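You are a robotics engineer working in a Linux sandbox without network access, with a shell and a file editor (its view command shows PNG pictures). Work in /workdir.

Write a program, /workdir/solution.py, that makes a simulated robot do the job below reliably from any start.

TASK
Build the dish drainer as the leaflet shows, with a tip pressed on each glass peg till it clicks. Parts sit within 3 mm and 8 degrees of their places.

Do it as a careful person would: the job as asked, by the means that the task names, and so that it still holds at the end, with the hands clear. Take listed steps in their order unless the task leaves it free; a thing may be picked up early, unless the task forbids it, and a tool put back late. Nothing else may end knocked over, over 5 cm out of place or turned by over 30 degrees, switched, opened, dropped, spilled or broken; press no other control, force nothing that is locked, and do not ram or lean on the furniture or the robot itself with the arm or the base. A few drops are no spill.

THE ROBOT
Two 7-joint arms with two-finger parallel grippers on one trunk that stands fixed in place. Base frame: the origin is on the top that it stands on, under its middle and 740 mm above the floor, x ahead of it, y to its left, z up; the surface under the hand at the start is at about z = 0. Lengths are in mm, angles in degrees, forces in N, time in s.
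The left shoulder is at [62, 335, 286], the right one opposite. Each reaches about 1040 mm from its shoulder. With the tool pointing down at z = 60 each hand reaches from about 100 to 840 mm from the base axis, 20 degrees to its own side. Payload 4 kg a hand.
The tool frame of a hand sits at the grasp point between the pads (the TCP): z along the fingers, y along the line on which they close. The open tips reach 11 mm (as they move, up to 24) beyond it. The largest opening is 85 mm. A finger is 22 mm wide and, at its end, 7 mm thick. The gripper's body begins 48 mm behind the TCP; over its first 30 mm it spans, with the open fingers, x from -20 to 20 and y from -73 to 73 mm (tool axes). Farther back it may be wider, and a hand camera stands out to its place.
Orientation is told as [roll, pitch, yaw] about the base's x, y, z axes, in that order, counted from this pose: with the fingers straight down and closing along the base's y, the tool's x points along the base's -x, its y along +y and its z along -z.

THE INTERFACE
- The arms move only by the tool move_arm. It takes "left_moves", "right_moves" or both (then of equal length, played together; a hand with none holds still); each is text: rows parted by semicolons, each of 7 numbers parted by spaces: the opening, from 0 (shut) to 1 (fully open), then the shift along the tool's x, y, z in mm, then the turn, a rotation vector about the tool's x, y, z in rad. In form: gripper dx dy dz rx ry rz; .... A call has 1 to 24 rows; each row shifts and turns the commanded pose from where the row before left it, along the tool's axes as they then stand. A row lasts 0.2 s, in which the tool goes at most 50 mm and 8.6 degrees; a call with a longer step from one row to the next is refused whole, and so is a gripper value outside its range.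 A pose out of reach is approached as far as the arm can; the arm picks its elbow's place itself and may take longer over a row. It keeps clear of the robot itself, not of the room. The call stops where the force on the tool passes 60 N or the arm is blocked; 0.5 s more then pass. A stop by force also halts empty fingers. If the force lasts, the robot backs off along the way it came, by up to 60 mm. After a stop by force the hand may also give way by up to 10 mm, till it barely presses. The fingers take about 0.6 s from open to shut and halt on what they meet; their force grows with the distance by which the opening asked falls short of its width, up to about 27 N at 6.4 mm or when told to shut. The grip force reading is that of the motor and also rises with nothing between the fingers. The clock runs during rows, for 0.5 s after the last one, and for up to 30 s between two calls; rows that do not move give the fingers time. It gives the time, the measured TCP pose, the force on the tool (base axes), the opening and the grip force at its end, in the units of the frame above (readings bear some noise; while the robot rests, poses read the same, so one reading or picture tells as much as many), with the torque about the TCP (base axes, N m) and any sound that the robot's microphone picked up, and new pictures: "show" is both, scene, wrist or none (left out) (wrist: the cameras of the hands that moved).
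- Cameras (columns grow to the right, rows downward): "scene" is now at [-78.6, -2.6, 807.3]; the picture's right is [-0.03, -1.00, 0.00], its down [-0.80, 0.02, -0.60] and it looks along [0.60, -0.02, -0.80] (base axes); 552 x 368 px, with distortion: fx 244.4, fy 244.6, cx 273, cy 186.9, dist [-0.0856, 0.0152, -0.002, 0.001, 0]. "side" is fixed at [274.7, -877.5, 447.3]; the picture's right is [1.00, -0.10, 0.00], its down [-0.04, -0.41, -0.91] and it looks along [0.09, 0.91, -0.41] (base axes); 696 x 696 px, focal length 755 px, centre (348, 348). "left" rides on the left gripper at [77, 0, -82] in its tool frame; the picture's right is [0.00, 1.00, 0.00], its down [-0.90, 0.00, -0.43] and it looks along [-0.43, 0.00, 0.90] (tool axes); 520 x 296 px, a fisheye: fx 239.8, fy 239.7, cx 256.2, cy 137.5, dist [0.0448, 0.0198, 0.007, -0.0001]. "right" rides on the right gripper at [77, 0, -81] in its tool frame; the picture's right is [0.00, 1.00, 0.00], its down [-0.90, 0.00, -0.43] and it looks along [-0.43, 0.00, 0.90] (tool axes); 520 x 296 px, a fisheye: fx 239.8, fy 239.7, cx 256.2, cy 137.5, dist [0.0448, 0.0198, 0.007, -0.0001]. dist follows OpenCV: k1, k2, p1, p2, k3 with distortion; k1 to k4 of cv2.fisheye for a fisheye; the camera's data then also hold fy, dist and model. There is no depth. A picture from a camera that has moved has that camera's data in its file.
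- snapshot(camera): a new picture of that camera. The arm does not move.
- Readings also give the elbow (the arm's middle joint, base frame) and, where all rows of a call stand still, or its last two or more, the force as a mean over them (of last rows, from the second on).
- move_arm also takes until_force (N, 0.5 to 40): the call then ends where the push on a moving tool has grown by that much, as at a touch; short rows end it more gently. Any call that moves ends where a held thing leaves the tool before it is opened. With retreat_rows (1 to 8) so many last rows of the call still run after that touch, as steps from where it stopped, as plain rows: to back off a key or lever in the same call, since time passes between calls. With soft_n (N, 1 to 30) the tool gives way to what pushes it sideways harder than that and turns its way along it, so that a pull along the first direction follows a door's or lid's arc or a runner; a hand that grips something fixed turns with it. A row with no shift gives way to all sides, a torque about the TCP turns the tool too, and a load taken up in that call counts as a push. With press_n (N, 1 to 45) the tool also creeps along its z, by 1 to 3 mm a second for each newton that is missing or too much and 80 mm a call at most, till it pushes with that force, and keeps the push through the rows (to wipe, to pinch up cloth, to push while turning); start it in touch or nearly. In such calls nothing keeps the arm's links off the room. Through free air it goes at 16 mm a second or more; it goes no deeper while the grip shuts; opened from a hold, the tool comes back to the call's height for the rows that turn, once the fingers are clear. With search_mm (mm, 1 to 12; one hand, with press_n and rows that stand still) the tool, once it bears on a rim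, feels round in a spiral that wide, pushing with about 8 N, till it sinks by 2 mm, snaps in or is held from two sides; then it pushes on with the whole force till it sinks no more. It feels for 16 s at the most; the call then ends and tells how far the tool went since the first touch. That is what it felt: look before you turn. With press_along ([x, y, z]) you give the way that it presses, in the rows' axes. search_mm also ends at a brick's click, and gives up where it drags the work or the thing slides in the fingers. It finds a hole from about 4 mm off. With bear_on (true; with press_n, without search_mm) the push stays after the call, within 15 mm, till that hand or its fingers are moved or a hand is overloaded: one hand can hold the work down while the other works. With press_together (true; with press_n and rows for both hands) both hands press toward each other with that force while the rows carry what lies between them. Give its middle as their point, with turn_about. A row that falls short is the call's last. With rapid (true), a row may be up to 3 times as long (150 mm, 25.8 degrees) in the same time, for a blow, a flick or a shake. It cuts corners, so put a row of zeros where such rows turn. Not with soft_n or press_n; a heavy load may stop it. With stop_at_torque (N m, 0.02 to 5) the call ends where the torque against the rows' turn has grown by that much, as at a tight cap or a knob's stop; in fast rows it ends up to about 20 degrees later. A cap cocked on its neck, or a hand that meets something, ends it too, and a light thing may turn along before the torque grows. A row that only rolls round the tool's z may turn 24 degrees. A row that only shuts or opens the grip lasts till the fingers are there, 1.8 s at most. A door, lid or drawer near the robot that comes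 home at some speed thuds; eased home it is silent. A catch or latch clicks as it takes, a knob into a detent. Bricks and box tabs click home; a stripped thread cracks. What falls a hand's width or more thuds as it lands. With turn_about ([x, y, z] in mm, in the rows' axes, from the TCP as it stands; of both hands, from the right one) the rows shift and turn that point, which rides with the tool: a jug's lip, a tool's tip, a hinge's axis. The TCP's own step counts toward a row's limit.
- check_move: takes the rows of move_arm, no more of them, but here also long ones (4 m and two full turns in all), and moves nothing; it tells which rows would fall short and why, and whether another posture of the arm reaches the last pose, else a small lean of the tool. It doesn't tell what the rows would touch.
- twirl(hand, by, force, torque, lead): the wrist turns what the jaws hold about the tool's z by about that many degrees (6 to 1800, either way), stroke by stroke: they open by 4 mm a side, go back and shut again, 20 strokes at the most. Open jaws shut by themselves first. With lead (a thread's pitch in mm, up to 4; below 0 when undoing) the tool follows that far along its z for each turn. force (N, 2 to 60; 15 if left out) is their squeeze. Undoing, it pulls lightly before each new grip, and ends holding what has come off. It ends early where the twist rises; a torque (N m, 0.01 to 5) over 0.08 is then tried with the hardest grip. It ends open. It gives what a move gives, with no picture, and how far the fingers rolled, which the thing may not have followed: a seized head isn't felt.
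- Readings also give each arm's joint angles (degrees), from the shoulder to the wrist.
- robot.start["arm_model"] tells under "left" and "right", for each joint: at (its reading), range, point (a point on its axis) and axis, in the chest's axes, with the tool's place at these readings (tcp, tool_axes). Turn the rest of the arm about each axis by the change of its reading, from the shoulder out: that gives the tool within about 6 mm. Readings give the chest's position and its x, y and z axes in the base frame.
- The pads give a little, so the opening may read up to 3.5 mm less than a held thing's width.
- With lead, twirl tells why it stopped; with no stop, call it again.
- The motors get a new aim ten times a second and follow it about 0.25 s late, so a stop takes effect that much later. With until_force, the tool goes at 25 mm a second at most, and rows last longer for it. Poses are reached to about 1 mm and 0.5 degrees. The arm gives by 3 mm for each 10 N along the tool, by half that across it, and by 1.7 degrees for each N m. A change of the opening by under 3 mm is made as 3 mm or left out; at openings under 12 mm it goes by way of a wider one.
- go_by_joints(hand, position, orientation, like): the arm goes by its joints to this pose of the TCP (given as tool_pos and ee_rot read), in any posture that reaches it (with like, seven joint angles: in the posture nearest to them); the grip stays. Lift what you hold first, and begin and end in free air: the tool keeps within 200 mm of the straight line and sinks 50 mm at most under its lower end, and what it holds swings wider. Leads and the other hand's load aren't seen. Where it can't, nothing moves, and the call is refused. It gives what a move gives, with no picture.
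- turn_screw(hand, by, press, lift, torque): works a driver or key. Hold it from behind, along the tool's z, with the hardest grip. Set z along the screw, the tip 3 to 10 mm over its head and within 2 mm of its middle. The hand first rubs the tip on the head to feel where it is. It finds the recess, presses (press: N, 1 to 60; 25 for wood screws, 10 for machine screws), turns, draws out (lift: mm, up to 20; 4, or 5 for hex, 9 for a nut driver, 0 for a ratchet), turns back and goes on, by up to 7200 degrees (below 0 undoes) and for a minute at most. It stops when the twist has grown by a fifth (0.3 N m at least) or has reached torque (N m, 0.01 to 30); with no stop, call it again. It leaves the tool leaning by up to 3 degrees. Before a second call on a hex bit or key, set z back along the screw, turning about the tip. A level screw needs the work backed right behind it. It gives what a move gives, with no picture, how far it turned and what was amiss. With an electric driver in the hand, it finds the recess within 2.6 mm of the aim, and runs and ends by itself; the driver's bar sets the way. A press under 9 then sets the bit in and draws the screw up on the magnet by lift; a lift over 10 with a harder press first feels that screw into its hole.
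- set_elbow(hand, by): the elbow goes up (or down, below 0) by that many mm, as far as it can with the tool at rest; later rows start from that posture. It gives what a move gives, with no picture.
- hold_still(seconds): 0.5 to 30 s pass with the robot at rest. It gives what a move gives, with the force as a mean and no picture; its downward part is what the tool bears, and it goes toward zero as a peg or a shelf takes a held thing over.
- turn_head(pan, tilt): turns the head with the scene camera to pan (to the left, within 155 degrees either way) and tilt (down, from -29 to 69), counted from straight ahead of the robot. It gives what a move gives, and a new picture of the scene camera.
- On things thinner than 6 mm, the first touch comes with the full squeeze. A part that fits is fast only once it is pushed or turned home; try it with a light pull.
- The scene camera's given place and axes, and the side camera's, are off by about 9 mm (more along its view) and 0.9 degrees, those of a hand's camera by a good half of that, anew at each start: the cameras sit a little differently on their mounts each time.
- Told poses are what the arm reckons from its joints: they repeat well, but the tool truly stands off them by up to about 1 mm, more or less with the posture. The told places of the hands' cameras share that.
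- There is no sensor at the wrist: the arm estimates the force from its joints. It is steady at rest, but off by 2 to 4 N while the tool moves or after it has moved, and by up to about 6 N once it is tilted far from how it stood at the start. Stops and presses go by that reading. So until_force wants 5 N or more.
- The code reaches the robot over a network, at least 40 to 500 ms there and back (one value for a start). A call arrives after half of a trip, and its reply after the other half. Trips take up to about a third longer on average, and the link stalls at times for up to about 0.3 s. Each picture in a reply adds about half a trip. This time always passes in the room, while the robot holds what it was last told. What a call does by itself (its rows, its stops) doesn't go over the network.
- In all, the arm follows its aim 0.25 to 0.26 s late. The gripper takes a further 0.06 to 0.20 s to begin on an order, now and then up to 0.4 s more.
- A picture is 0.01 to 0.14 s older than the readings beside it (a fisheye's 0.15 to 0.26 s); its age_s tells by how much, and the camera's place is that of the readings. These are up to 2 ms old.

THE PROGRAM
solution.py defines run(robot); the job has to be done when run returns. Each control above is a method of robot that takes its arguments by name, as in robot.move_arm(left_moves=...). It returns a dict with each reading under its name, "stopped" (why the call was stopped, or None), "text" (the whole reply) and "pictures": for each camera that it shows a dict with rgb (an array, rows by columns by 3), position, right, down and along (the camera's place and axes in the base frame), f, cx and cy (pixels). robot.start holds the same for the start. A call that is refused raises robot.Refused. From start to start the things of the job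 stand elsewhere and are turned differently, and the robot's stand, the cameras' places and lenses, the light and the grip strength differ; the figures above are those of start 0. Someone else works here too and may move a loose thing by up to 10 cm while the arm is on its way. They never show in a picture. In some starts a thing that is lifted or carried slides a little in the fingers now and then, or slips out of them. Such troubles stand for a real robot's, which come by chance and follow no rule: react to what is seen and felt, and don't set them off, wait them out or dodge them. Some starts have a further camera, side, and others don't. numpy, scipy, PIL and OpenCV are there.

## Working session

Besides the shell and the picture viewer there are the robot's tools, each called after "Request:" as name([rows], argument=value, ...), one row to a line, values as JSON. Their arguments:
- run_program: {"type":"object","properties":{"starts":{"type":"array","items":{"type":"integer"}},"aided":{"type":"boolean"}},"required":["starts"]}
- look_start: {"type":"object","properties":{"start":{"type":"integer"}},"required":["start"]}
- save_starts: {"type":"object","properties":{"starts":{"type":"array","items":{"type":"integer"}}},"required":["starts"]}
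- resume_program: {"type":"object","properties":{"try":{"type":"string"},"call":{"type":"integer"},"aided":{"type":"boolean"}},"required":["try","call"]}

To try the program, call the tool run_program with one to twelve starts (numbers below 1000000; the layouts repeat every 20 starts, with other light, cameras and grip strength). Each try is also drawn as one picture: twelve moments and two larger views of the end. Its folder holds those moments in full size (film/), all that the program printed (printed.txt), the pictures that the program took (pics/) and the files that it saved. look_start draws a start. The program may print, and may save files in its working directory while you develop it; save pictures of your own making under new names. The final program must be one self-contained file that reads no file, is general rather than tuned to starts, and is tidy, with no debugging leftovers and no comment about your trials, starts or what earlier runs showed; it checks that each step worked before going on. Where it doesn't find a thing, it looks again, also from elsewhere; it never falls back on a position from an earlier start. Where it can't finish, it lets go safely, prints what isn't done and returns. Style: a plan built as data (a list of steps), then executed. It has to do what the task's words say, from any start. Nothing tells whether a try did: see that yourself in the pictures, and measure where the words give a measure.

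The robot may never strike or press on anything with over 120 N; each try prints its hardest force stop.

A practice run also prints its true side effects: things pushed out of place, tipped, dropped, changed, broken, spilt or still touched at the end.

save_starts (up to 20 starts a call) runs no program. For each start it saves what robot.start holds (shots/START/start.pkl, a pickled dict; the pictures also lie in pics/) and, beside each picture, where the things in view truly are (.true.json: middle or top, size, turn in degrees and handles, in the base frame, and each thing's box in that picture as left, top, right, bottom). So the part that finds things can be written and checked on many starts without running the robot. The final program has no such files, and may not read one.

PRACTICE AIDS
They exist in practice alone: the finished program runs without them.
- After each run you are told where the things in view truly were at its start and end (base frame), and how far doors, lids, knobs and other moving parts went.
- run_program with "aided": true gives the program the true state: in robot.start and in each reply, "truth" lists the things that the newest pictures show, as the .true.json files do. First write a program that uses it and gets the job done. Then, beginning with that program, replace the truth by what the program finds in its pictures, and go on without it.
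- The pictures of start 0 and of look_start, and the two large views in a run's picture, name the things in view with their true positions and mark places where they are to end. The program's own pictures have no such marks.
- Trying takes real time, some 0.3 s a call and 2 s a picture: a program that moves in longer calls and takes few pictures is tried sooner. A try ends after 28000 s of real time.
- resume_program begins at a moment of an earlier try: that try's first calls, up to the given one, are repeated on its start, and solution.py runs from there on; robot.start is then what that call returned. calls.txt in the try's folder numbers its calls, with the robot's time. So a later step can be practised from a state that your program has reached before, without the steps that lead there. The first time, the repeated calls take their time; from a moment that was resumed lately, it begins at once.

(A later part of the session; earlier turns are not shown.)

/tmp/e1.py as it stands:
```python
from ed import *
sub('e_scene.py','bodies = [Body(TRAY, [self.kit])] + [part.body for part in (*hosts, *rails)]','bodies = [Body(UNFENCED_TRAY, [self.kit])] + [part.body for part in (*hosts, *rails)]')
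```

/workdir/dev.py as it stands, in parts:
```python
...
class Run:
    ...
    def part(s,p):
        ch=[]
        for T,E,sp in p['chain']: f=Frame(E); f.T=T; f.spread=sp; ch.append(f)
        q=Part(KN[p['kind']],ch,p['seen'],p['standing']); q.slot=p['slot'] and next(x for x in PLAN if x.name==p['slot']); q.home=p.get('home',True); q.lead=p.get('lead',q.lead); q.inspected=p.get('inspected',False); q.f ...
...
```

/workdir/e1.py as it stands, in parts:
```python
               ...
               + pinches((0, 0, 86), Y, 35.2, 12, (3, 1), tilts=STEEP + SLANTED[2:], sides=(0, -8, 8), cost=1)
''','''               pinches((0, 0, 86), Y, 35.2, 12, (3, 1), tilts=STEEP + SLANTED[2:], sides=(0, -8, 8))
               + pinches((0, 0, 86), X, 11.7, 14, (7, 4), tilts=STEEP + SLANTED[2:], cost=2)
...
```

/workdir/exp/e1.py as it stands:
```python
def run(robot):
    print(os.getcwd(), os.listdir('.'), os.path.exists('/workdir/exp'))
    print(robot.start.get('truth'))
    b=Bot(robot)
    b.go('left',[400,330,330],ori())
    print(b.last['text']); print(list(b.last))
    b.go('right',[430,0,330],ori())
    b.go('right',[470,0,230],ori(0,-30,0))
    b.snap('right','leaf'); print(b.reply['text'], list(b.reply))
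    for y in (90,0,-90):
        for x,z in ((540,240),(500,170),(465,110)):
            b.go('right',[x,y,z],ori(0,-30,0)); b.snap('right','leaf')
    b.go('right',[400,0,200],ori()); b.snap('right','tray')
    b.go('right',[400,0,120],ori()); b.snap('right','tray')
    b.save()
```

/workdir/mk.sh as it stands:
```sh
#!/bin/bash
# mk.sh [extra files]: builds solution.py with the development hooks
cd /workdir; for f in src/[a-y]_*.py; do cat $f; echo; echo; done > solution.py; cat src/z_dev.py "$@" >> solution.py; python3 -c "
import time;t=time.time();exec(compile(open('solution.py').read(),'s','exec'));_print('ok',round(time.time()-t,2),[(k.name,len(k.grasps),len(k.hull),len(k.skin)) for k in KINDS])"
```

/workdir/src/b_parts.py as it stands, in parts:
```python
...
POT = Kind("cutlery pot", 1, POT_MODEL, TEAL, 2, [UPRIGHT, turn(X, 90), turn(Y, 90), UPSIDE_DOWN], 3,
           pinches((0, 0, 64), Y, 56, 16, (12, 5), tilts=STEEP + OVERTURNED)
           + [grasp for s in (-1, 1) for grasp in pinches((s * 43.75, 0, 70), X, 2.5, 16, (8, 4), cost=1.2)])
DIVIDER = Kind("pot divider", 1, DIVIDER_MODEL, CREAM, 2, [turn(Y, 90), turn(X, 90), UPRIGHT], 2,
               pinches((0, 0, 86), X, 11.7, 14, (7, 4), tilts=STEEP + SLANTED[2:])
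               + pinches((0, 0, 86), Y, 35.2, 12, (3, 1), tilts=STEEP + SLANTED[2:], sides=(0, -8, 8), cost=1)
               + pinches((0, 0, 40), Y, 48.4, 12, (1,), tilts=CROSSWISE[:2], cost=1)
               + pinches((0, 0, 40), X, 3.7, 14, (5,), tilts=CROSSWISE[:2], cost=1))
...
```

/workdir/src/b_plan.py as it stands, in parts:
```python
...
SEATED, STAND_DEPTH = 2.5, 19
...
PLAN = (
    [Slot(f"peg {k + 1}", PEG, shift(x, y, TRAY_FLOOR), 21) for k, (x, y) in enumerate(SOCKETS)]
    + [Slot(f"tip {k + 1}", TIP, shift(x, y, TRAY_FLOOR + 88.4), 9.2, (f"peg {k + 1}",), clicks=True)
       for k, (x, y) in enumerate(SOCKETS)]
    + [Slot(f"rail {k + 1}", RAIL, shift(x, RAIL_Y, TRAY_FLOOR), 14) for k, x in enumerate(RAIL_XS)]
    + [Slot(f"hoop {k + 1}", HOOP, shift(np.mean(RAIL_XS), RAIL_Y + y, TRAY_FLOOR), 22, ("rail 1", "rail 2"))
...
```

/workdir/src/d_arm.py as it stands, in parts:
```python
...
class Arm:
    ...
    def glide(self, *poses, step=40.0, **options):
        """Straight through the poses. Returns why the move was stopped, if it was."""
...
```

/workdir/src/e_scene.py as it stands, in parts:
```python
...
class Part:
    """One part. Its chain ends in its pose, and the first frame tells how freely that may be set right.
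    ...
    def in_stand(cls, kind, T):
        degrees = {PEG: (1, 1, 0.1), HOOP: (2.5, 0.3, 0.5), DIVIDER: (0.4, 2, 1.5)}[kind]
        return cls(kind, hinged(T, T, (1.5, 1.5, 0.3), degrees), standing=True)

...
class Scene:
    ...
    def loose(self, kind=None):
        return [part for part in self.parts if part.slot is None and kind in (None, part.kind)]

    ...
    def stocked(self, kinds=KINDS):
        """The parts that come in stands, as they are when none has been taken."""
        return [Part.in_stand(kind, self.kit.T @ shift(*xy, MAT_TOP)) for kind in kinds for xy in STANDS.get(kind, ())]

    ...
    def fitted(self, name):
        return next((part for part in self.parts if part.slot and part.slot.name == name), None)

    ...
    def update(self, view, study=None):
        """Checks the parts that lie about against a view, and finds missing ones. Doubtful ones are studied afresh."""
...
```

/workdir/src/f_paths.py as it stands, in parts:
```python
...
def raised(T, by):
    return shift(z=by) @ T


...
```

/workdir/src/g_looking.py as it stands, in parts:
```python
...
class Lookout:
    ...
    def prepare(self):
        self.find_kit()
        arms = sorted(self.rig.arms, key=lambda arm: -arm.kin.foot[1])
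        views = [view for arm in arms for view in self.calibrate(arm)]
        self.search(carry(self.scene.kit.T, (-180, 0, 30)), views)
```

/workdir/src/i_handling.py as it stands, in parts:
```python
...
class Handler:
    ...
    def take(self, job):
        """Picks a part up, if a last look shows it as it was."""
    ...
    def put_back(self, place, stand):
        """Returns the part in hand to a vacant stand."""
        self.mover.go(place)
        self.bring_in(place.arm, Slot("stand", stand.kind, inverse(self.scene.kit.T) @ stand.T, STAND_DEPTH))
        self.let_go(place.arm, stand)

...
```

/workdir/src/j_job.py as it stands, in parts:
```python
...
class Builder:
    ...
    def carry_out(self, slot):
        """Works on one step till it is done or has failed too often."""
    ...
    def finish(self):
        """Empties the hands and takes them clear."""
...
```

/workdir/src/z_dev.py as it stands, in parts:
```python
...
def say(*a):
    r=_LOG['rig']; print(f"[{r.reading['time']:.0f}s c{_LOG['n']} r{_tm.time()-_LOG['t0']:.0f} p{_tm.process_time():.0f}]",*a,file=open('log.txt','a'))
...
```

```bash
cd /workdir; sed -i "s#'src/#'#; s#35.2, 12, (3, 1), tilts=STEEP + SLANTED\[2:\], sides=(0, -8, 8))#35.2, 12, (6, 3, 1), tilts=STEEP + SLANTED[2:], sides=(0, -8, 8))#" e1.py; PYTHONPATH=. python3 e1.py; grep -n -A5 "^DIVIDER =" src/b_parts.py; cat > exp/div.py <<'E'

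# ---- divider test
_V=dict(pecks=[])
_peck=peck
def peck(arm,goal,depth,into):
    r=_peck(arm,goal,depth,into); _V['pecks'].append(round(float(r),1)); return r
def _run(robot):
    b=Builder(robot); b.lookout.search=lambda *a,_s=b.lookout.search,**k:_s(*a,**dict(k,limit=8 if b.scene.lost_near is not None else 0 if b.scene.loose(POT) else 3)); b.lookout.prepare()
    SL={s.name:s for s in PLAN}; b.scene.lost_near=None; b.carry_out(SL['pot']); slot=SL['divider']
    for k in range(3):
        _V.update(pecks=[])
        b.carry_out(slot); part=b.scene.fitted('divider'); say('RESULT pot  ',_V['pecks'],bool(part))
        if not part or b.rig.reading['time']>700 or k==2: break
        part.slot=None; part.home=False; part.chain=Part.in_stand(DIVIDER,part.T).chain; _V.update(pecks=[])
        stand=b.scene.stocked([DIVIDER])[0]
        try:
            job=b.chooser.job(part,[stand.T],STAND_DEPTH); b.handler.take(job); a=job.pick.arm; a.glide(raised(a.aim,50),step=8); b.handler.put_back(job.place,stand); say('RESULT stand',_V['pecks'])
        except Setback as e: say('RESULT stand FAILED',e,_V['pecks'])
    b.finish()
E
./mk.sh exp/div.py; cat src/f_paths.py | sed -n 95,186p
```

```text
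89:DIVIDER = Kind("pot divider", 1, DIVIDER_MODEL, CREAM, 2, [turn(Y, 90), turn(X, 90), UPRIGHT], 2,
90-               pinches((0, 0, 86), Y, 35.2, 12, (6, 3, 1), tilts=STEEP + SLANTED[2:], sides=(0, -8, 8))
91-               + pinches((0, 0, 86), X, 11.7, 14, (7, 4), tilts=STEEP + SLANTED[2:], cost=2)
92-               + pinches((0, 0, 40), Y, 48.4, 12, (1,), tilts=CROSSWISE[:2], cost=1)
93-               + pinches((0, 0, 40), X, 3.7, 14, (5,), tilts=CROSSWISE[:2], cost=2))
94-KINDS = [PEG, TIP, RAIL, HOOP, POT, DIVIDER]
ok 1.18 [('glass peg', 25, 120, 8), ('peg tip', 78, 68, 10), ('bamboo rail', 135, 304, 88), ('plate hoop', 138, 360, 40), ('cutlery pot', 42, 1404, 70), ('pot divider', 103, 156, 23)]
        lowest = (balls[:, 2] - balls[:, 3]).min()
        result = [(T, joints)]
        for higher in (raised(T, level - lowest) for level in TRAVEL_HEIGHTS if level > lowest + 10):
            aside = max((shift(*step) @ higher for step in SIDESTEPS),
                        key=lambda S: min(ball_gap(balls_at(S, hand), around), TRAVEL_ROOM + 4))
            found, reached = arm.kin.solve(aside[None], result[-1][1][None], rounds=10)
            if not reached[0] or ball_gap(balls_at(higher, hand_balls(arm.opening)[1]), solids) < 0:
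                break
            result.append((aside, found[0]))
        return result[1:] if len(result) > 1 and lowest < TRAVEL_HEIGHTS[0] - 10 else result

    def route(self, arm, T, joints):
        """A pose to rise to, postures to swing through, and the pose to come down from."""
        ends = sorted(itertools.product(self.heights(arm, arm.T, arm.joints), self.heights(arm, T, joints)),
                      key=lambda pair: pair[0][0][2, 3] + pair[1][0][2, 3])
        for room in (TRAVEL_ROOM, TRAVEL_ROOM / 3):
            for (up, start), (down, end) in ends:
                if self.swing_is_clear(arm, start, end, room):
                    return up, [start, end], down
            for (up, start), (down, end) in (ends[-1], ends[0]):
                for share in (0.5, 0.2, 0.8):
                    via = start + share * (end - start)
                    via[1:6] = np.radians([5, np.degrees(via[2]) / 2, 85, 0, 80])
                    if self.swing_is_clear(arm, start, via, room) and self.swing_is_clear(arm, via, end, room):
                        return up, [start, via, end], down
        raise Setback(f"the {arm.name} arm has no free way to its goal")

    def stages(self, arm, start, end):
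        """Cuts a joint move into pieces that each keep near to a straight line."""
        places = arm.kin.forward(np.linspace(start, end, 9))[2][:, :3, 3]
        astray = np.linalg.norm(places - np.linspace(places[0], places[-1], 9), axis=1).max()
        if astray < 130 and places[:, 2].min() > min(places[0, 2], places[-1, 2]) - 30:
            return [end]
        return self.stages(arm, start, (start + end) / 2) + self.stages(arm, (start + end) / 2, end)

    def go(self, reach):
        """Brings an arm to the start of its path, with the other one out of the way."""
        self.park(self.rig.other(reach.arm))
        self.travel(reach.arm, reach.path[0][0], reach.joints[0])

    def travel(self, arm, T, joints):
        """Brings the tool to a pose in free air, in the given posture."""
        up, postures, down = self.route(arm, T, joints)
        self.climb(arm, up)
        steps = [q for a, b in zip(postures, postures[1:]) for q in self.stages(arm, a, b)]
        for q in steps[:-1]:
            self.swing(arm, q, arm.kin.forward(q[None])[2][0])
        self.swing(arm, steps[-1], down)
        if down is not T:
            self.expect(arm, arm.glide(raised(T, down[2, 3] - T[2, 3]), T))
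        if max(gap_between(arm.T, T)) > 6:
            raise Setback(f"the {arm.name} arm fell short of its goal")

    def swing(self, arm, joints, T):
        """By the joints to a pose; if the robot refuses that, by rows along the same way."""
        try:
            stopped = arm.swing(joints, T)
        except Setback:
            stopped = arm.glide(*arm.kin.forward(np.linspace(arm.joints, joints, 7)[1:-1])[2], T, until_force=20)
        self.expect(arm, stopped)

    def expect(self, arm, stopped):
        """Checks a move through free air."""
        arm.check_load()
        if stopped:
            raise Setback(f"the {arm.name} arm was stopped: {stopped}")

    def climb(self, arm, T):
        """Straight up to a pose's height, then over to it."""
        if T[2, 3] > arm.T[2, 3] + 1:
            self.expect(arm, arm.glide(raised(arm.aim, T[2, 3] - arm.aim[2, 3]), T))

    def set_fingers(self, arm, opening):
        """Opens or narrows an empty hand, higher up if it has no room for that here."""
        if hand_room([(arm.T, max(opening, arm.opening))], self.scene.obstacles()) < 5:
            self.climb(arm, self.heights(arm, arm.T, arm.joints)[:2][-1][0])
        if abs(arm.opening - opening) > 1.5:
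            arm.grip(opening)

    def parking(self, arm):
        return np.radians([10 * arm.kin.sense * np.sign(arm.kin.foot[1]), -18, 0, 72, 0, 58, 0])

    def parked(self, arm):
        return abs(arm.joints - self.parking(arm)).max() < 0.3

    def changeover(self, arm):
        """The cost of getting the other arm out of this one's way."""
        return 0 if self.parked(self.rig.other(arm)) else 0.4

    def park(self, arm):
        if not self.parked(arm):
            self.travel(arm, arm.kin.forward(self.parking(arm)[None])[2][0], self.parking(arm))
```

Request:
run_program(starts=[105,111,113,117,102,47,54,116,23,28], aided=true)

```text
start 105: the program ran to its end; ended at 477 s after 228 calls; force stops 0; side effects: none; picture: runs/020_start105/film.png
truly, at the start (base frame, mm): bamboo rail middle [141.0, 185.0, 18.0], turned 166.0 degrees; bamboo rail middle [292.0, 258.0, 22.0], turned -90.0 degrees; plate hoop middle [415.0, 342.0, 60.0], turned -90.0 degrees; plate hoop middle [415.0, 308.0, 60.0], turned -90.0 degrees; plate hoop middle [415.0, 274.0, 60.0], turned -90.0 degrees; plate hoop middle [415.0, 240.0, 60.0], turned -90.0 degrees; plate hoop middle [415.0, 206.0, 60.0], turned -90.0 degrees; plate hoop middle [415.0, 172.0, 60.0], turned -90.0 degrees; glass peg middle [463.0, -240.0, 60.0], turned -90.0 degrees; glass peg middle [463.0, -287.0, 60.0], turned -90.0 degrees; glass peg middle [463.0, -334.0, 60.0], turned -90.0 degrees; glass peg middle [463.0, -381.0, 60.0], turned -90.0 degrees; glass peg middle [463.0, -428.0, 60.0], turned -90.0 degrees; cutlery pot middle [358.0, -275.0, 50.0], turned -90.0 degrees; pot divider middle [358.0, -385.0, 58.0], turned -90.0 degrees; peg tip middle [199.0, -97.0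, 8.0], turned -90.0 degrees
truly, at the end (base frame, mm): bamboo rail middle [140.0, 184.0, 17.0], turned 165.0 degrees; bamboo rail middle [292.0, 258.0, 22.0], turned -90.0 degrees; plate hoop middle [415.0, 341.0, 60.0], turned -90.0 degrees; plate hoop middle [415.0, 307.0, 60.0], turned -90.0 degrees; plate hoop middle [415.0, 273.0, 60.0], turned -90.0 degrees; plate hoop middle [415.0, 239.0, 60.0], turned -90.0 degrees; plate hoop middle [415.0, 205.0, 60.0], turned -90.0 degrees; plate hoop middle [415.0, 171.0, 60.0], turned -90.0 degrees; glass peg middle [463.0, -240.0, 60.0], turned -90.0 degrees; glass peg middle [463.0, -287.0, 60.0], turned -90.0 degrees; glass peg middle [463.0, -334.0, 60.0], turned -90.0 degrees; glass peg middle [463.0, -381.0, 60.0], turned -90.0 degrees; glass peg middle [463.0, -428.0, 60.0], turned -90.0 degrees; cutlery pot middle [357.0, -152.0, 60.0], turned -90.0 degrees; pot divider middle [356.0, -153.0, 72.0], turned -90.0 degrees; peg tip middle [199.0, -97.0, 8.0], turned -90.0 degrees

start 111: the program ran to its end; ended at 438 s after 193 calls; force stops 0; side effects: none; picture: runs/020_start111/film.png
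truly, at the start (base frame, mm): bamboo rail middle [240.0, 324.0, 22.0], turned 82.0 degrees; bamboo rail middle [292.0, 308.0, 22.0], turned -90.0 degrees; plate hoop middle [415.0, 392.0, 60.0], turned -90.0 degrees; plate hoop middle [415.0, 358.0, 60.0], turned -90.0 degrees; plate hoop middle [415.0, 324.0, 60.0], turned -90.0 degrees; plate hoop middle [415.0, 290.0, 60.0], turned -90.0 degrees; plate hoop middle [415.0, 256.0, 60.0], turned -90.0 degrees; plate hoop middle [415.0, 222.0, 60.0], turned -90.0 degrees; glass peg middle [463.0, -190.0, 60.0], turned -90.0 degrees; glass peg middle [463.0, -237.0, 60.0], turned -90.0 degrees; glass peg middle [463.0, -284.0, 60.0], turned -90.0 degrees; glass peg middle [463.0, -331.0, 60.0], turned -90.0 degrees; glass peg middle [463.0, -378.0, 60.0], turned -90.0 degrees; cutlery pot middle [372.0, -240.0, 50.0], turned 148.0 degrees; pot divider middle [358.0, -335.0, 58.0], turned -90.0 degrees; peg tip middle [216.0, 96.0, 21.0], turned -9.0 degrees
truly, at the end (base frame, mm): bamboo rail middle [240.0, 324.0, 22.0], turned 82.0 degrees; bamboo rail middle [292.0, 308.0, 22.0], turned -90.0 degrees; plate hoop middle [415.0, 391.0, 60.0], turned -90.0 degrees; plate hoop middle [415.0, 357.0, 60.0], turned -90.0 degrees; plate hoop middle [415.0, 323.0, 60.0], turned -90.0 degrees; plate hoop middle [415.0, 289.0, 60.0], turned -90.0 degrees; plate hoop middle [415.0, 255.0, 60.0], turned -90.0 degrees; plate hoop middle [415.0, 221.0, 60.0], turned -90.0 degrees; glass peg middle [463.0, -190.0, 60.0], turned -90.0 degrees; glass peg middle [463.0, -237.0, 60.0], turned -90.0 degrees; glass peg middle [463.0, -284.0, 60.0], turned -90.0 degrees; glass peg middle [463.0, -331.0, 60.0], turned -90.0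 degrees; glass peg middle [463.0, -378.0, 60.0], turned -90.0 degrees; cutlery pot middle [357.0, -101.0, 60.0], turned -90.0 degrees; pot divider middle [357.0, -101.0, 72.0], turned -90.0 degrees; peg tip middle [216.0, 96.0, 21.0], turned -9.0 degrees

start 113: the program ran to its end; ended at 417 s after 169 calls; force stops 0; side effects: none; picture: runs/020_start113/film.png
truly, at the start (base frame, mm): bamboo rail middle [137.0, 161.0, 11.0], turned 88.0 degrees; bamboo rail middle [292.0, 258.0, 22.0], turned -90.0 degrees; plate hoop middle [415.0, 342.0, 60.0], turned -90.0 degrees; plate hoop middle [415.0, 308.0, 60.0], turned -90.0 degrees; plate hoop middle [415.0, 274.0, 60.0], turned -90.0 degrees; plate hoop middle [415.0, 240.0, 60.0], turned -90.0 degrees; plate hoop middle [415.0, 206.0, 60.0], turned -90.0 degrees; plate hoop middle [415.0, 172.0, 60.0], turned -90.0 degrees; glass peg middle [463.0, -240.0, 60.0], turned -90.0 degrees; glass peg middle [463.0, -287.0, 60.0], turned -90.0 degrees; glass peg middle [463.0, -334.0, 60.0], turned -90.0 degrees; glass peg middle [463.0, -381.0, 60.0], turned -90.0 degrees; glass peg middle [463.0, -428.0, 60.0], turned -90.0 degrees; cutlery pot middle [380.0, -287.0, 50.0], turned -45.0 degrees; pot divider middle [358.0, -385.0, 58.0], turned -90.0 degrees; peg tip middle [142.0, -320.0, 10.0], turned 95.0 degrees
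truly, at the end (base frame, mm): bamboo rail middle [137.0, 161.0, 11.0], turned 88.0 degrees; bamboo rail middle [292.0, 258.0, 22.0], turned -90.0 degrees; plate hoop middle [415.0, 342.0, 60.0], turned -90.0 degrees; plate hoop middle [415.0, 307.0, 60.0], turned -90.0 degrees; plate hoop middle [415.0, 273.0, 60.0], turned -90.0 degrees; plate hoop middle [415.0, 239.0, 60.0], turned -90.0 degrees; plate hoop middle [415.0, 205.0, 60.0], turned -90.0 degrees; plate hoop middle [415.0, 171.0, 60.0], turned -90.0 degrees; glass peg middle [463.0, -240.0, 60.0], turned -90.0 degrees; glass peg middle [463.0, -287.0, 60.0], turned -90.0 degrees; glass peg middle [463.0, -334.0, 60.0], turned -90.0 degrees; glass peg middle [463.0, -381.0, 60.0], turned -90.0 degrees; glass peg middle [463.0, -428.0, 60.0], turned -90.0 degrees; cutlery pot middle [357.0, -152.0, 60.0], turned -90.0 degrees; pot divider middle [357.0, -152.0, 72.0], turned -90.0 degrees; peg tip middle [142.0, -320.0, 10.0], turned 95.0 degrees
pot: things are not as they were last seen round the cutlery pot

start 117: the program ran to its end; ended at 439 s after 176 calls; force stops 0; side effects: none; picture: runs/020_start117/film.png
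truly, at the start (base frame, mm): bamboo rail middle [172.0, 118.0, 17.0], turned 114.0 degrees; bamboo rail middle [304.0, 277.0, 22.0], turned -107.0 degrees; plate hoop middle [415.0, 242.0, 60.0], turned -90.0 degrees; plate hoop middle [415.0, 207.0, 60.0], turned -90.0 degrees; plate hoop middle [415.0, 173.0, 60.0], turned -90.0 degrees; plate hoop middle [415.0, 139.0, 60.0], turned -90.0 degrees; plate hoop middle [415.0, 105.0, 60.0], turned -90.0 degrees; plate hoop middle [415.0, 71.0, 60.0], turned -90.0 degrees; glass peg middle [463.0, -340.0, 60.0], turned -90.0 degrees; glass peg middle [463.0, -387.0, 60.0], turned -90.0 degrees; glass peg middle [463.0, -434.0, 60.0], turned -90.0 degrees; glass peg middle [463.0, -481.0, 60.0], turned -90.0 degrees; glass peg middle [463.0, -528.0, 60.0], turned -90.0 degrees; cutlery pot middle [387.0, -409.0, 50.0], turned 96.0 degrees; pot divider middle [358.0, -485.0, 58.0], turned -90.0 degrees; peg tip middle [158.0, -354.0, 10.0], turned -76.0 degrees
truly, at the end (base frame, mm): bamboo rail middle [170.0, 117.0, 17.0], turned 114.0 degrees; bamboo rail middle [304.0, 278.0, 22.0], turned -107.0 degrees; plate hoop middle [415.0, 241.0, 60.0], turned -90.0 degrees; plate hoop middle [415.0, 207.0, 60.0], turned -90.0 degrees; plate hoop middle [415.0, 173.0, 60.0], turned -90.0 degrees; plate hoop middle [415.0, 139.0, 60.0], turned -90.0 degrees; plate hoop middle [415.0, 105.0, 60.0], turned -90.0 degrees; plate hoop middle [415.0, 71.0, 60.0], turned -90.0 degrees; glass peg middle [463.0, -340.0, 60.0], turned -90.0 degrees; glass peg middle [463.0, -387.0, 60.0], turned -90.0 degrees; glass peg middle [463.0, -434.0, 60.0], turned -90.0 degrees; glass peg middle [463.0, -481.0, 60.0], turned -90.0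 degrees; glass peg middle [463.0, -528.0, 60.0], turned -90.0 degrees; cutlery pot middle [357.0, -252.0, 60.0], turned 90.0 degrees; pot divider middle [357.0, -251.0, 72.0], turned -90.0 degrees; peg tip middle [158.0, -354.0, 10.0], turned -76.0 degrees

start 102: the program ran to its end; ended at 529 s after 251 calls; force stops 0; side effects: none; picture: runs/020_start102/film.png
truly, at the start (base frame, mm): bamboo rail middle [100.0, 199.0, 18.0], turned -12.0 degrees; bamboo rail middle [242.0, 308.0, 22.0], turned -90.0 degrees; plate hoop middle [365.0, 392.0, 60.0], turned -90.0 degrees; plate hoop middle [365.0, 358.0, 60.0], turned -90.0 degrees; plate hoop middle [365.0, 324.0, 60.0], turned -90.0 degrees; plate hoop middle [365.0, 290.0, 60.0], turned -90.0 degrees; plate hoop middle [365.0, 256.0, 60.0], turned -90.0 degrees; plate hoop middle [365.0, 222.0, 60.0], turned -90.0 degrees; glass peg middle [413.0, -190.0, 60.0], turned -90.0 degrees; glass peg middle [413.0, -237.0, 60.0], turned -90.0 degrees; glass peg middle [413.0, -284.0, 60.0], turned -90.0 degrees; glass peg middle [413.0, -331.0, 60.0], turned -90.0 degrees; glass peg middle [413.0, -378.0, 60.0], turned -90.0 degrees; cutlery pot middle [295.0, -221.0, 50.0], turned 177.0 degrees; pot divider middle [308.0, -335.0, 58.0], turned -90.0 degrees; peg tip middle [192.0, -14.0, 21.0], turned 66.0 degrees
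truly, at the end (base frame, mm): bamboo rail middle [100.0, 196.0, 18.0], turned -13.0 degrees; bamboo rail middle [242.0, 308.0, 22.0], turned -90.0 degrees; plate hoop middle [365.0, 391.0, 60.0], turned -90.0 degrees; plate hoop middle [365.0, 357.0, 60.0], turned -90.0 degrees; plate hoop middle [365.0, 323.0, 60.0], turned -90.0 degrees; plate hoop middle [365.0, 289.0, 60.0], turned -90.0 degrees; plate hoop middle [365.0, 255.0, 60.0], turned -90.0 degrees; plate hoop middle [365.0, 221.0, 60.0], turned -90.0 degrees; glass peg middle [413.0, -190.0, 60.0], turned -90.0 degrees; glass peg middle [413.0, -237.0, 60.0], turned -90.0 degrees; glass peg middle [413.0, -284.0, 60.0], turned -90.0 degrees; glass peg middle [413.0, -331.0, 60.0], turned -90.0 degrees; glass peg middle [413.0, -378.0, 60.0], turned -90.0 degrees; cutlery pot middle [305.0, -103.0, 60.0], turned -90.0 degrees; pot divider middle [305.0, -103.0, 72.0], turned -90.0 degrees; peg tip middle [192.0, -14.0, 21.0], turned 66.0 degrees

start 47: the program ran to its end; ended at 649 s after 278 calls; force stops 0; side effects: none; picture: runs/020_start47/film.png
truly, at the start (base frame, mm): bamboo rail middle [196.0, 384.0, 22.0], turned -84.0 degrees; bamboo rail middle [247.0, 433.0, 22.0], turned -89.0 degrees; plate hoop middle [365.0, 442.0, 60.0], turned -90.0 degrees; plate hoop middle [365.0, 407.0, 60.0], turned -90.0 degrees; plate hoop middle [365.0, 373.0, 60.0], turned -90.0 degrees; plate hoop middle [365.0, 339.0, 60.0], turned -90.0 degrees; plate hoop middle [365.0, 305.0, 60.0], turned -90.0 degrees; plate hoop middle [365.0, 271.0, 60.0], turned -90.0 degrees; glass peg middle [413.0, -140.0, 60.0], turned -90.0 degrees; glass peg middle [413.0, -187.0,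 60.0], turned -90.0 degrees; glass peg middle [413.0, -234.0, 60.0], turned -90.0 degrees; glass peg middle [413.0, -281.0, 60.0], turned -90.0 degrees; glass peg middle [413.0, -328.0, 60.0], turned -90.0 degrees; cutlery pot middle [239.0, -378.0, 47.0], turned -35.0 degrees; pot divider middle [308.0, -285.0, 58.0], turned -90.0 degrees; peg tip middle [104.0, 143.0, 10.0], turned -47.0 degrees
truly, at the end (base frame, mm): bamboo rail middle [196.0, 384.0, 22.0], turned -84.0 degrees; bamboo rail middle [247.0, 433.0, 22.0], turned -89.0 degrees; plate hoop middle [365.0, 441.0, 60.0], turned -90.0 degrees; plate hoop middle [365.0, 407.0, 60.0], turned -90.0 degrees; plate hoop middle [365.0, 373.0, 60.0], turned -90.0 degrees; plate hoop middle [365.0, 339.0, 60.0], turned -90.0 degrees; plate hoop middle [365.0, 305.0, 60.0], turned -90.0 degrees; plate hoop middle [365.0, 271.0, 60.0], turned -90.0 degrees; glass peg middle [413.0, -140.0, 60.0], turned -90.0 degrees; glass peg middle [413.0, -187.0, 60.0], turned -90.0 degrees; glass peg middle [413.0, -234.0, 60.0], turned -90.0 degrees; glass peg middle [413.0, -281.0, 60.0], turned -90.0 degrees; glass peg middle [413.0, -328.0, 60.0], turned -90.0 degrees; cutlery pot middle [306.0, -52.0, 60.0], turned -90.0 degrees; pot divider middle [306.0, -52.0, 72.0], turned -90.0 degrees; peg tip middle [104.0, 143.0, 10.0], turned -47.0 degrees
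pot: no hand gets at a cutlery pot

start 54: the program ran to its end; ended at 510 s after 266 calls; force stops 0; side effects: none; picture: runs/020_start54/film.png
truly, at the start (base frame, mm): bamboo rail middle [154.0, 579.0, 17.0], turned -50.0 degrees; bamboo rail middle [299.0, 643.0, 22.0], turned 104.0 degrees; plate hoop middle [415.0, 642.0, 60.0], turned -90.0 degrees; plate hoop middle [415.0, 608.0, 60.0], turned -90.0 degrees; plate hoop middle [415.0, 574.0, 60.0], turned -90.0 degrees; plate hoop middle [415.0, 540.0, 60.0], turned -90.0 degrees; plate hoop middle [415.0, 506.0, 60.0], turned -90.0 degrees; plate hoop middle [415.0, 472.0, 60.0], turned -90.0 degrees; glass peg middle [463.0, 60.0, 60.0], turned -90.0 degrees; glass peg middle [463.0, 13.0, 60.0], turned -90.0 degrees; glass peg middle [463.0, -34.0, 60.0], turned -90.0 degrees; glass peg middle [463.0, -81.0, 60.0], turned -90.0 degrees; glass peg middle [463.0, -128.0, 60.0], turned -90.0 degrees; cutlery pot middle [387.0, 18.0, 50.0], turned 72.0 degrees; pot divider middle [358.0, -85.0, 58.0], turned -90.0 degrees; peg tip middle [174.0, 172.0, 10.0], turned 117.0 degrees
truly, at the end (base frame, mm): bamboo rail middle [153.0, 579.0, 17.0], turned -50.0 degrees; bamboo rail middle [299.0, 643.0, 22.0], turned 104.0 degrees; plate hoop middle [415.0, 641.0, 60.0], turned -90.0 degrees; plate hoop middle [415.0, 607.0, 60.0], turned -90.0 degrees; plate hoop middle [415.0, 573.0, 60.0], turned -90.0 degrees; plate hoop middle [415.0, 539.0, 60.0], turned -90.0 degrees; plate hoop middle [415.0, 505.0, 60.0], turned -90.0 degrees; plate hoop middle [415.0, 471.0, 60.0], turned -90.0 degrees; glass peg middle [463.0, 60.0, 60.0], turned -90.0 degrees; glass peg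 middle [463.0, 13.0, 60.0], turned -90.0 degrees; glass peg middle [463.0, -34.0, 60.0], turned -90.0 degrees; glass peg middle [463.0, -81.0, 60.0], turned -90.0 degrees; glass peg middle [463.0, -128.0, 60.0], turned -90.0 degrees; cutlery pot middle [356.0, 149.0, 60.0], turned 90.0 degrees; pot divider middle [356.0, 148.0, 72.0], turned -90.0 degrees; peg tip middle [174.0, 172.0, 10.0], turned 117.0 degrees
divider: the pot divider did not touch where it should

start 116: the program ran to its end; ended at 414 s after 186 calls; force stops 0; side effects: none; picture: runs/020_start116/film.png
truly, at the start (base frame, mm): bamboo rail middle [177.0, 187.0, 11.0], turned 98.0 degrees; bamboo rail middle [287.0, 462.0, 22.0], turned -82.0 degrees; plate hoop middle [415.0, 442.0, 60.0], turned -90.0 degrees; plate hoop middle [415.0, 408.0, 60.0], turned -90.0 degrees; plate hoop middle [415.0, 374.0, 60.0], turned -90.0 degrees; plate hoop middle [415.0, 340.0, 60.0], turned -90.0 degrees; plate hoop middle [415.0, 306.0, 60.0], turned -90.0 degrees; plate hoop middle [415.0, 272.0, 60.0], turned -90.0 degrees; glass peg middle [463.0, -140.0, 60.0], turned -90.0 degrees; glass peg middle [463.0, -187.0, 60.0], turned -90.0 degrees; glass peg middle [463.0, -234.0, 60.0], turned -90.0 degrees; glass peg middle [463.0, -281.0, 60.0], turned -90.0 degrees; glass peg middle [463.0, -328.0, 60.0], turned -90.0 degrees; cutlery pot middle [317.0, -185.0, 50.0], turned -1.0 degrees; pot divider middle [358.0, -285.0, 58.0], turned -90.0 degrees; peg tip middle [179.0, -150.0, 10.0], turned -153.0 degrees
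truly, at the end (base frame, mm): bamboo rail middle [177.0, 187.0, 11.0], turned 98.0 degrees; bamboo rail middle [287.0, 462.0, 22.0], turned -82.0 degrees; plate hoop middle [415.0, 442.0, 60.0], turned -90.0 degrees; plate hoop middle [415.0, 407.0, 60.0], turned -90.0 degrees; plate hoop middle [415.0, 373.0, 60.0], turned -90.0 degrees; plate hoop middle [415.0, 339.0, 60.0], turned -90.0 degrees; plate hoop middle [415.0, 305.0, 60.0], turned -90.0 degrees; plate hoop middle [415.0, 271.0, 60.0], turned -90.0 degrees; glass peg middle [463.0, -140.0, 60.0], turned -90.0 degrees; glass peg middle [463.0, -187.0, 60.0], turned -90.0 degrees; glass peg middle [463.0, -234.0, 60.0], turned -90.0 degrees; glass peg middle [463.0, -281.0, 60.0], turned -90.0 degrees; glass peg middle [463.0, -328.0, 60.0], turned -90.0 degrees; cutlery pot middle [357.0, -51.0, 60.0], turned 90.0 degrees; pot divider middle [356.0, -51.0, 72.0], turned -90.0 degrees; peg tip middle [179.0, -150.0, 10.0], turned -153.0 degrees

start 23: the program ran to its end; ended at 460 s after 232 calls; force stops 0; side effects: none; picture: runs/020_start23/film.png
truly, at the start (base frame, mm): bamboo rail middle [153.0, 609.0, 11.0], turned -76.0 degrees; bamboo rail middle [296.0, 571.0, 22.0], turned -109.0 degrees; plate hoop middle [415.0, 642.0, 60.0], turned -90.0 degrees; plate hoop middle [415.0, 608.0, 60.0], turned -90.0 degrees; plate hoop middle [415.0, 574.0, 60.0], turned -90.0 degrees; plate hoop middle [415.0, 540.0, 60.0], turned -90.0 degrees; plate hoop middle [415.0, 506.0, 60.0], turned -90.0 degrees; plate hoop middle [415.0, 472.0, 60.0], turned -90.0 degrees; glass peg middle [463.0, 60.0, 60.0], turned -90.0 degrees; glass peg middle [463.0, 13.0, 60.0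], turned -90.0 degrees; glass peg middle [463.0, -34.0, 60.0], turned -90.0 degrees; glass peg middle [463.0, -81.0, 60.0], turned -90.0 degrees; glass peg middle [463.0, -128.0, 60.0], turned -90.0 degrees; cutlery pot middle [369.0, -9.0, 50.0], turned 92.0 degrees; pot divider middle [358.0, -85.0, 58.0], turned -90.0 degrees; peg tip middle [227.0, -86.0, 21.0], turned -97.0 degrees
truly, at the end (base frame, mm): bamboo rail middle [153.0, 609.0, 11.0], turned -76.0 degrees; bamboo rail middle [296.0, 571.0, 22.0], turned -109.0 degrees; plate hoop middle [415.0, 640.0, 60.0], turned -90.0 degrees; plate hoop middle [415.0, 606.0, 60.0], turned -90.0 degrees; plate hoop middle [415.0, 572.0, 60.0], turned -90.0 degrees; plate hoop middle [415.0, 538.0, 60.0], turned -90.0 degrees; plate hoop middle [415.0, 504.0, 60.0], turned -90.0 degrees; plate hoop middle [415.0, 471.0, 60.0], turned -90.0 degrees; glass peg middle [463.0, 60.0, 60.0], turned -90.0 degrees; glass peg middle [463.0, 13.0, 60.0], turned -90.0 degrees; glass peg middle [463.0, -34.0, 60.0], turned -90.0 degrees; glass peg middle [463.0, -81.0, 60.0], turned -90.0 degrees; glass peg middle [463.0, -128.0, 60.0], turned -90.0 degrees; cutlery pot middle [356.0, 148.0, 60.0], turned 90.0 degrees; pot divider middle [356.0, 147.0, 72.0], turned -90.0 degrees; peg tip middle [227.0, -86.0, 21.0], turned -97.0 degrees

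start 28: the program ran to its end; ended at 485 s after 230 calls; force stops 0; side effects: none; picture: runs/020_start28/film.png
truly, at the start (base frame, mm): bamboo rail middle [143.0, 153.0, 17.0], turned -140.0 degrees; bamboo rail middle [292.0, 258.0, 22.0], turned -90.0 degrees; plate hoop middle [415.0, 342.0, 60.0], turned -90.0 degrees; plate hoop middle [415.0, 308.0, 60.0], turned -90.0 degrees; plate hoop middle [415.0, 274.0, 60.0], turned -90.0 degrees; plate hoop middle [415.0, 240.0, 60.0], turned -90.0 degrees; plate hoop middle [415.0, 206.0, 60.0], turned -90.0 degrees; plate hoop middle [415.0, 172.0, 60.0], turned -90.0 degrees; glass peg middle [463.0, -240.0, 60.0], turned -90.0 degrees; glass peg middle [463.0, -287.0, 60.0], turned -90.0 degrees; glass peg middle [463.0, -334.0, 60.0], turned -90.0 degrees; glass peg middle [463.0, -381.0, 60.0], turned -90.0 degrees; glass peg middle [463.0, -428.0, 60.0], turned -90.0 degrees; cutlery pot middle [358.0, -275.0, 50.0], turned -90.0 degrees; pot divider middle [358.0, -385.0, 58.0], turned -90.0 degrees; peg tip middle [183.0, -59.0, 10.0], turned 176.0 degrees
truly, at the end (base frame, mm): bamboo rail middle [143.0, 153.0, 17.0], turned -140.0 degrees; bamboo rail middle [292.0, 258.0, 22.0], turned -90.0 degrees; plate hoop middle [415.0, 341.0, 60.0], turned -90.0 degrees; plate hoop middle [415.0, 307.0, 60.0], turned -90.0 degrees; plate hoop middle [415.0, 273.0, 60.0], turned -90.0 degrees; plate hoop middle [415.0, 239.0, 60.0], turned -90.0 degrees; plate hoop middle [415.0, 205.0, 60.0], turned -90.0 degrees; plate hoop middle [415.0, 171.0, 60.0], turned -90.0 degrees; glass peg middle [463.0, -240.0, 60.0], turned -90.0 degrees; glass peg middle [463.0, -287.0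, 60.0], turned -90.0 degrees; glass peg middle [463.0, -334.0, 60.0], turned -90.0 degrees; glass peg middle [463.0, -381.0, 60.0], turned -90.0 degrees; glass peg middle [463.0, -428.0, 60.0], turned -90.0 degrees; cutlery pot middle [357.0, -151.0, 60.0], turned -90.0 degrees; pot divider middle [357.0, -151.0, 72.0], turned -90.0 degrees; peg tip middle [183.0, -59.0, 10.0], turned 176.0 degrees
```

```bash
cd /workdir; for d in runs/020_*; do echo $d; grep -h "RESULT\|PRINT" $d/log.txt | sed 's/^\[[^]]*\]//' ; done
```

```text
runs/020_start102
 RESULT pot   [1.2, -0.3, 6.0] True
 RESULT stand [1.0, 0.1, -0.3, -0.9, -0.5, -0.8, -0.8, -1.2, -0.7, 6.1]
 RESULT pot   [2.8, 0.1, 6.2] True
 RESULT stand [1.4, 1.6, -0.8, -0.2, 0.1, 0.1, -0.5, -0.2, -0.5, -0.6, -0.2, 6.0]
 RESULT pot   [5.9] True
runs/020_start105
 RESULT pot   [6.2] True
 RESULT stand [-0.6, 0.7, 0.2, -0.2, 0.4, -0.2, 0.2, -0.5, 6.1]
 RESULT pot   [5.7] True
 RESULT stand [0.0, -0.8, 0.2, -0.2, 0.1, -0.3, 0.3, 0.0, -0.5, -0.2, 5.7]
 RESULT pot   [3.1, 0.9, 6.2] True
runs/020_start111
 RESULT pot   [1.5, -1.1, 5.8] True
 RESULT stand [-1.4, -1.6, -0.6, -0.4, 5.6]
 RESULT pot   [0.8, -2.3, 6.0] True
 RESULT stand [6.7]
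 RESULT pot   [0.1, -1.6, 1.1, 6.0] True
runs/020_start113
 PRINT pot: things are not as they were last seen round the cutlery pot
 RESULT pot   [6.0] True
 RESULT stand [6.2]
 RESULT pot   [2.5, 0.1, 6.5] True
 RESULT stand [5.8]
 RESULT pot   [3.5, 0.6, 6.3] True
runs/020_start116
 RESULT pot   [6.2] True
 RESULT stand [0.0, 0.6, 0.1, 0.2, 6.4]
 RESULT pot   [5.9] True
 RESULT stand [0.4, 0.7, 0.2, 0.2, 6.1]
 RESULT pot   [6.7] True
runs/020_start117
 RESULT pot   [6.0] True
 RESULT stand [-1.3, -0.7, -0.2, -0.5, -0.5, -0.6, 6.2]
 RESULT pot   [5.8] True
 RESULT stand [6.7]
 RESULT pot   [6.2] True
runs/020_start23
 RESULT pot   [5.9] True
 RESULT stand [-0.3, -1.0, -0.7, -0.8, -0.2, -0.3, 6.3]
 RESULT pot   [3.2, 0.6, 6.1] True
 RESULT stand [-0.2, -0.0, 0.1, 0.0, -0.4, -0.0, 0.1, -0.3, -0.1, -0.4, 6.3]
 RESULT pot   [2.2, -0.2, 5.7] True
runs/020_start28
 RESULT pot   [3.3, 0.6, 6.1] True
 RESULT stand [6.1]
 RESULT pot   [-4.4, -5.7, -0.2, 5.7, 0.6, 0.3, 0.1, 0.4, -0.1, 5.9] True
 RESULT stand FAILED the pot divider did not touch where it should [5.8, 8.0]
 RESULT pot   [-9.0, -8.7, -0.3, -0.7, 6.6, 5.7] True
runs/020_start47
 PRINT pot: no hand gets at a cutlery pot
 RESULT pot   [3.0, 0.3, 6.1] True
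 RESULT stand [0.9, 0.8, 0.6, 0.7, 0.6, 0.5, 0.6, 0.6, 1.0, 7.0]
 RESULT pot   [-6.8, -7.3, -0.1, -0.2, -0.0, -0.5, 6.7] True
 RESULT stand [0.9, 1.0, 0.6, 0.8, 0.9, 0.7, 1.1, 0.9, 0.7, 1.0, 0.7, 6.7]
 RESULT pot   [6.5] True
runs/020_start54
 RESULT pot   [3.5, 2.1, 6.0] True
 RESULT stand FAILED the pot divider did not touch where it should [1.5, 9.3]
 PRINT divider: the pot divider did not touch where it should
 RESULT pot   [2.0, 8.7, 2.4, 2.5, 1.1, 1.3, 1.2, 1.0, 1.0, 0.9, 0.9, 6.4, 6.3] True
 RESULT stand [1.1, 1.4, 0.9, 1.2, 1.2, 1.3, 1.3, 1.0, 1.2, 1.3, 0.9, 6.1]
 RESULT pot   [6.4] True
```

```bash
cd /workdir; awk '/===== divider/{n++} n>=1' runs/020_start54/log.txt | grep -v "mv [1-3] {}" | sed 's/^\[[^]]*\]//' | cut -c1-150 | head -60
```

```text
 ===== divider
 job 0.2s divider[357.4, -84.9, 58.0] tilt0 yaw-0 d0 L1.00 right g0 cost0.76 pick tilt0 cam180 place tilt1 cam180
   view 15 (0.1s)
   taken w 36.0 load [-0.2  0.   0.1  0.   0.1  0. ]
   align 16 load [-0.  -0.8  0.6  0.4  0.2  0.2] tool [-0.5  0.6  0.7] ok 0.62 TRUE[ 1.8  0.1 -1.9]
     mv 3 {'until_force': 7} foot [-1.  -0.9 80.5 -0.2  0.3 -0.2] F [ 2.5 -1.7 -1. ] w 36.0
   align 17 load [-0.5 -0.   0.7 -0.8  0.1 -0.2] tool [ 0.1 -0.2 -1.2] ok 0.63 TRUE[ 2.2 -0.5 -2.3]
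     mv 3 {'until_force': 7} foot [ 0.6  0.4 76.7  0.2 -0.4  0.3] F [ 1.3 -0.9  1.8] w 36.0
     mv 9 {'until_force': 7} foot [-0.4 -0.2 70.2  0.1  0.2 -0.2] F [ 0.3 -3.7  4.6] w 36.0
   align 18 load [-0.3  0.1  0.4 -0.1  0.1 -0. ] tool [-0.5  0.4  0.6] ok 0.67 TRUE[ 2.9 -1.1 -2.2]
     mv 5 {'until_force': 7} foot [ 2.8  3.3 76.9 -0.2  0.2  0.1] F [ 0.8 -1.2 -1.8] w 36.0
     mv 13 {'until_force': 7} foot [ 3.   4.1 71.7  0.1  0.2  0.1] F [ 1.3 -0.9  0.7] w 36.0 stopped in row 10 (right hand): F
   gauge [ 0.9 -0.1 -2.1]
   align 19 load [ 0.4 -0.6  0.4 -0.4 -0.4 -0.1] tool [ 0.1 -0.4  0.2] ok 0.65 TRUE[ 2.  -0.7 -0.7]
     mv 4 {'until_force': 7} foot [ 0.3 -0.2 76.6  0.1 -0.   0.3] F [ 0.7 -0.1 -1.1] w 36.0
     mv 9 {'until_force': 7} foot [-0.2  0.  67.7  0.1 -0.   0.3] F [-0.8 -0.7 -1.1] w 36.0
     mv 24 {'until_force': 9} foot [ 0.6 -0.9 31.8  0.1 -0.   0.3] F [ 0.8 -0.9  0.1] w 36.0
     mv 24 {'until_force': 9} foot [ 1.  -0.6 -0.4  0.3 -0.4  0.3] F [-2.6 -1.5  7.2] w 36.0
     mv 2 {'until_force': 9} foot [ 1.  -0.3 -0.5  0.4 -0.4  0.3] F [-3.4 -3.1 12.1] w 36.0
   misfit divider [20] [-0.8  0.4] 0.95
 RESULT pot   [3.5, 2.1, 6.0] True
 job 0.1s divider[357.1, 148.1, 71.6] tilt0 yaw0 d0 L1.00 right g0 cost0.59 pick tilt0 cam-180 place tilt0 cam180
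   view 21 (0.1s)
   taken w 36.0 load [0.2 0.  0.4 0.  0.1 0. ]
   align 22 load [-0.4 -0.6  1.4 -0.5 -0.  -0.2] tool [0.1 0.1 0.1] ok 0.85 TRUE[ 3.4 -1.  -2.6]
   align 23 load [ 0.2 -0.  -0.2 -0.  -0.2  0. ] tool [0.  0.4 0.3] ok 0.91 TRUE[ 3.4 -0.8 -2.6]
     ! move_arm stopped in row 10 (right hand): the force on the tool changed by as much as was asked; the commanded pose now lies on the row's line, 
   align 24 load [-0. -0.  0. -0.  0.  0.] tool [ 0.3 -0.2  0.4] ok 0.93 TRUE[ 2.4 -0.7 -3. ]
 RESULT stand FAILED the pot divider did not touch where it should [1.5, 9.3]
 ===== divider
   align 25 load [ 0. -0. -0.  0.  0. -0.] tool [-0.4  0.6  1.1] ok 0.90 TRUE[ 3.1 -1.3 -2.5]
   align 26 load [-0.   0.1  0.   0.1  0.   0. ] tool [ 0.1  0.1 -0. ] ok 0.93 TRUE[ 2.  -1.6 -3.3]
     ! move_arm stopped in row 10 (right hand): the force on the tool changed by as much as was asked; the commanded pose now lies on the row's line, 
   align 27 load [ 0.   0.   0.  -0.  -0.1  0.1] tool [ 0.1 -0.   0.7] ok 0.91 TRUE[ 2.5 -1.  -3.1]
 PRINT divider: the pot divider did not touch where it should
   align 28 load [ 0.   0.  -0.   0.   0.  -0.1] tool [-0.1  0.  -0.5] ok 0.90 TRUE[ 2.5 -1.6 -3.9]
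   align 29 load [-0.1  0.   0.   0.   0.   0. ] tool [-0.3  0.1 -0.1] ok 0.86 TRUE[ 2.4 -1.9 -3.5]
     ! move_arm stopped in row 9 (right hand): the force on the tool changed by as much as was asked; the commanded pose now lies on the row's line, a
   align 30 load [ 0.1 -0.  -0.  -0.  -0.   0.1] tool [0.1 0.1 0.3] ok 0.91 TRUE[ 2.6 -2.2 -3.7]
     ! move_arm stopped in row 11 (right hand): the force on the tool changed by as much as was asked; the commanded pose now lies on the row's line, 
   gauge [ 1.1 -0.1 -2.5]
   align 31 load [-0.  -0.3  1.4 -0.3 -0.3 -0.1] tool [ 0.2 -0.3  0.2] ok 0.93 TRUE[ 2.2 -1.6 -2.4]
     ! move_arm stopped in row 9 (right hand): the force on the tool changed by as much as was asked; the commanded pose now lies on the row's line, a
   align 32 load [ 0.1 -0.  -0.  -0.  -0.1 -0. ] tool [0.3 0.2 0.5] ok 0.95 TRUE[ 1.5 -1.9 -2.4]
     ! move_arm stopped in row 10 (right hand): the force on the tool changed by as much as was asked; the commanded pose now lies on the row's line, 
   align 33 load [ 0. -0. -0.  0. -0.  0.] tool [ 0.1 -0.   0.1] ok 0.95 TRUE[ 1.5 -1.  -2.4]
     ! move_arm stopped in row 8 (right hand): the force on the tool changed by as much as was asked; the commanded pose now lies on the row's line, a
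   align 34 load [ 0.  0. -0.  0.  0.  0.] tool [-0.3  0.2  0. ] ok 0.95 TRUE[ 1.9 -1.3 -2.5]
     ! move_arm stopped in row 8 (right hand): the force on the tool changed by as much as was asked; the commanded pose now lies on the row's line, a
   align 35 load [-0.  0.  0.  0.  0.  0.] tool [ 0.3 -0.1  0.3] ok 0.95 TRUE[ 1.3 -1.9 -2.3]
     ! move_arm stopped in row 8 (right hand): the force on the tool changed by as much as was asked; the commanded pose now lies on the row's line, a
   align 36 load [ 0.  -0.1 -0.  -0.1  0.  -0. ] tool [-0.1  0.   0.1] ok 0.93 TRUE[ 1.6 -1.4 -1.9]
     ! move_arm stopped in row 9 (right hand): the force on the tool changed by as much as was asked; the commanded pose now lies on the row's line, a
   align 37 load [ 0. -0. -0. -0. -0.  0.] tool [ 0.   0.2 -0. ] ok 0.92 TRUE[ 1.3 -1.6 -1.9]
     ! move_arm stopped in row 8 (right hand): the force on the tool changed by as much as was asked; the commanded pose now lies on the row's line, a
   align 38 load [-0.  0.  0.  0.  0.  0.] tool [-0.1 -0.1  0. ] ok 0.94 TRUE[ 1.7 -1.4 -2. ]
     ! move_arm stopped in row 13 (right hand): the force on the tool changed by as much as was asked; the commanded pose now lies on the row's line, 
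 job 0.1s divider[357.4, -84.9, 58.0] tilt0 yaw-0 d0 L1.00 right g0 cost0.61 pick tilt0 cam180 place tilt1 cam-180
   view 39 (0.1s)
   taken w 36.0 load [ 0.2  0.   0.1  0.  -0.1  0. ]
```

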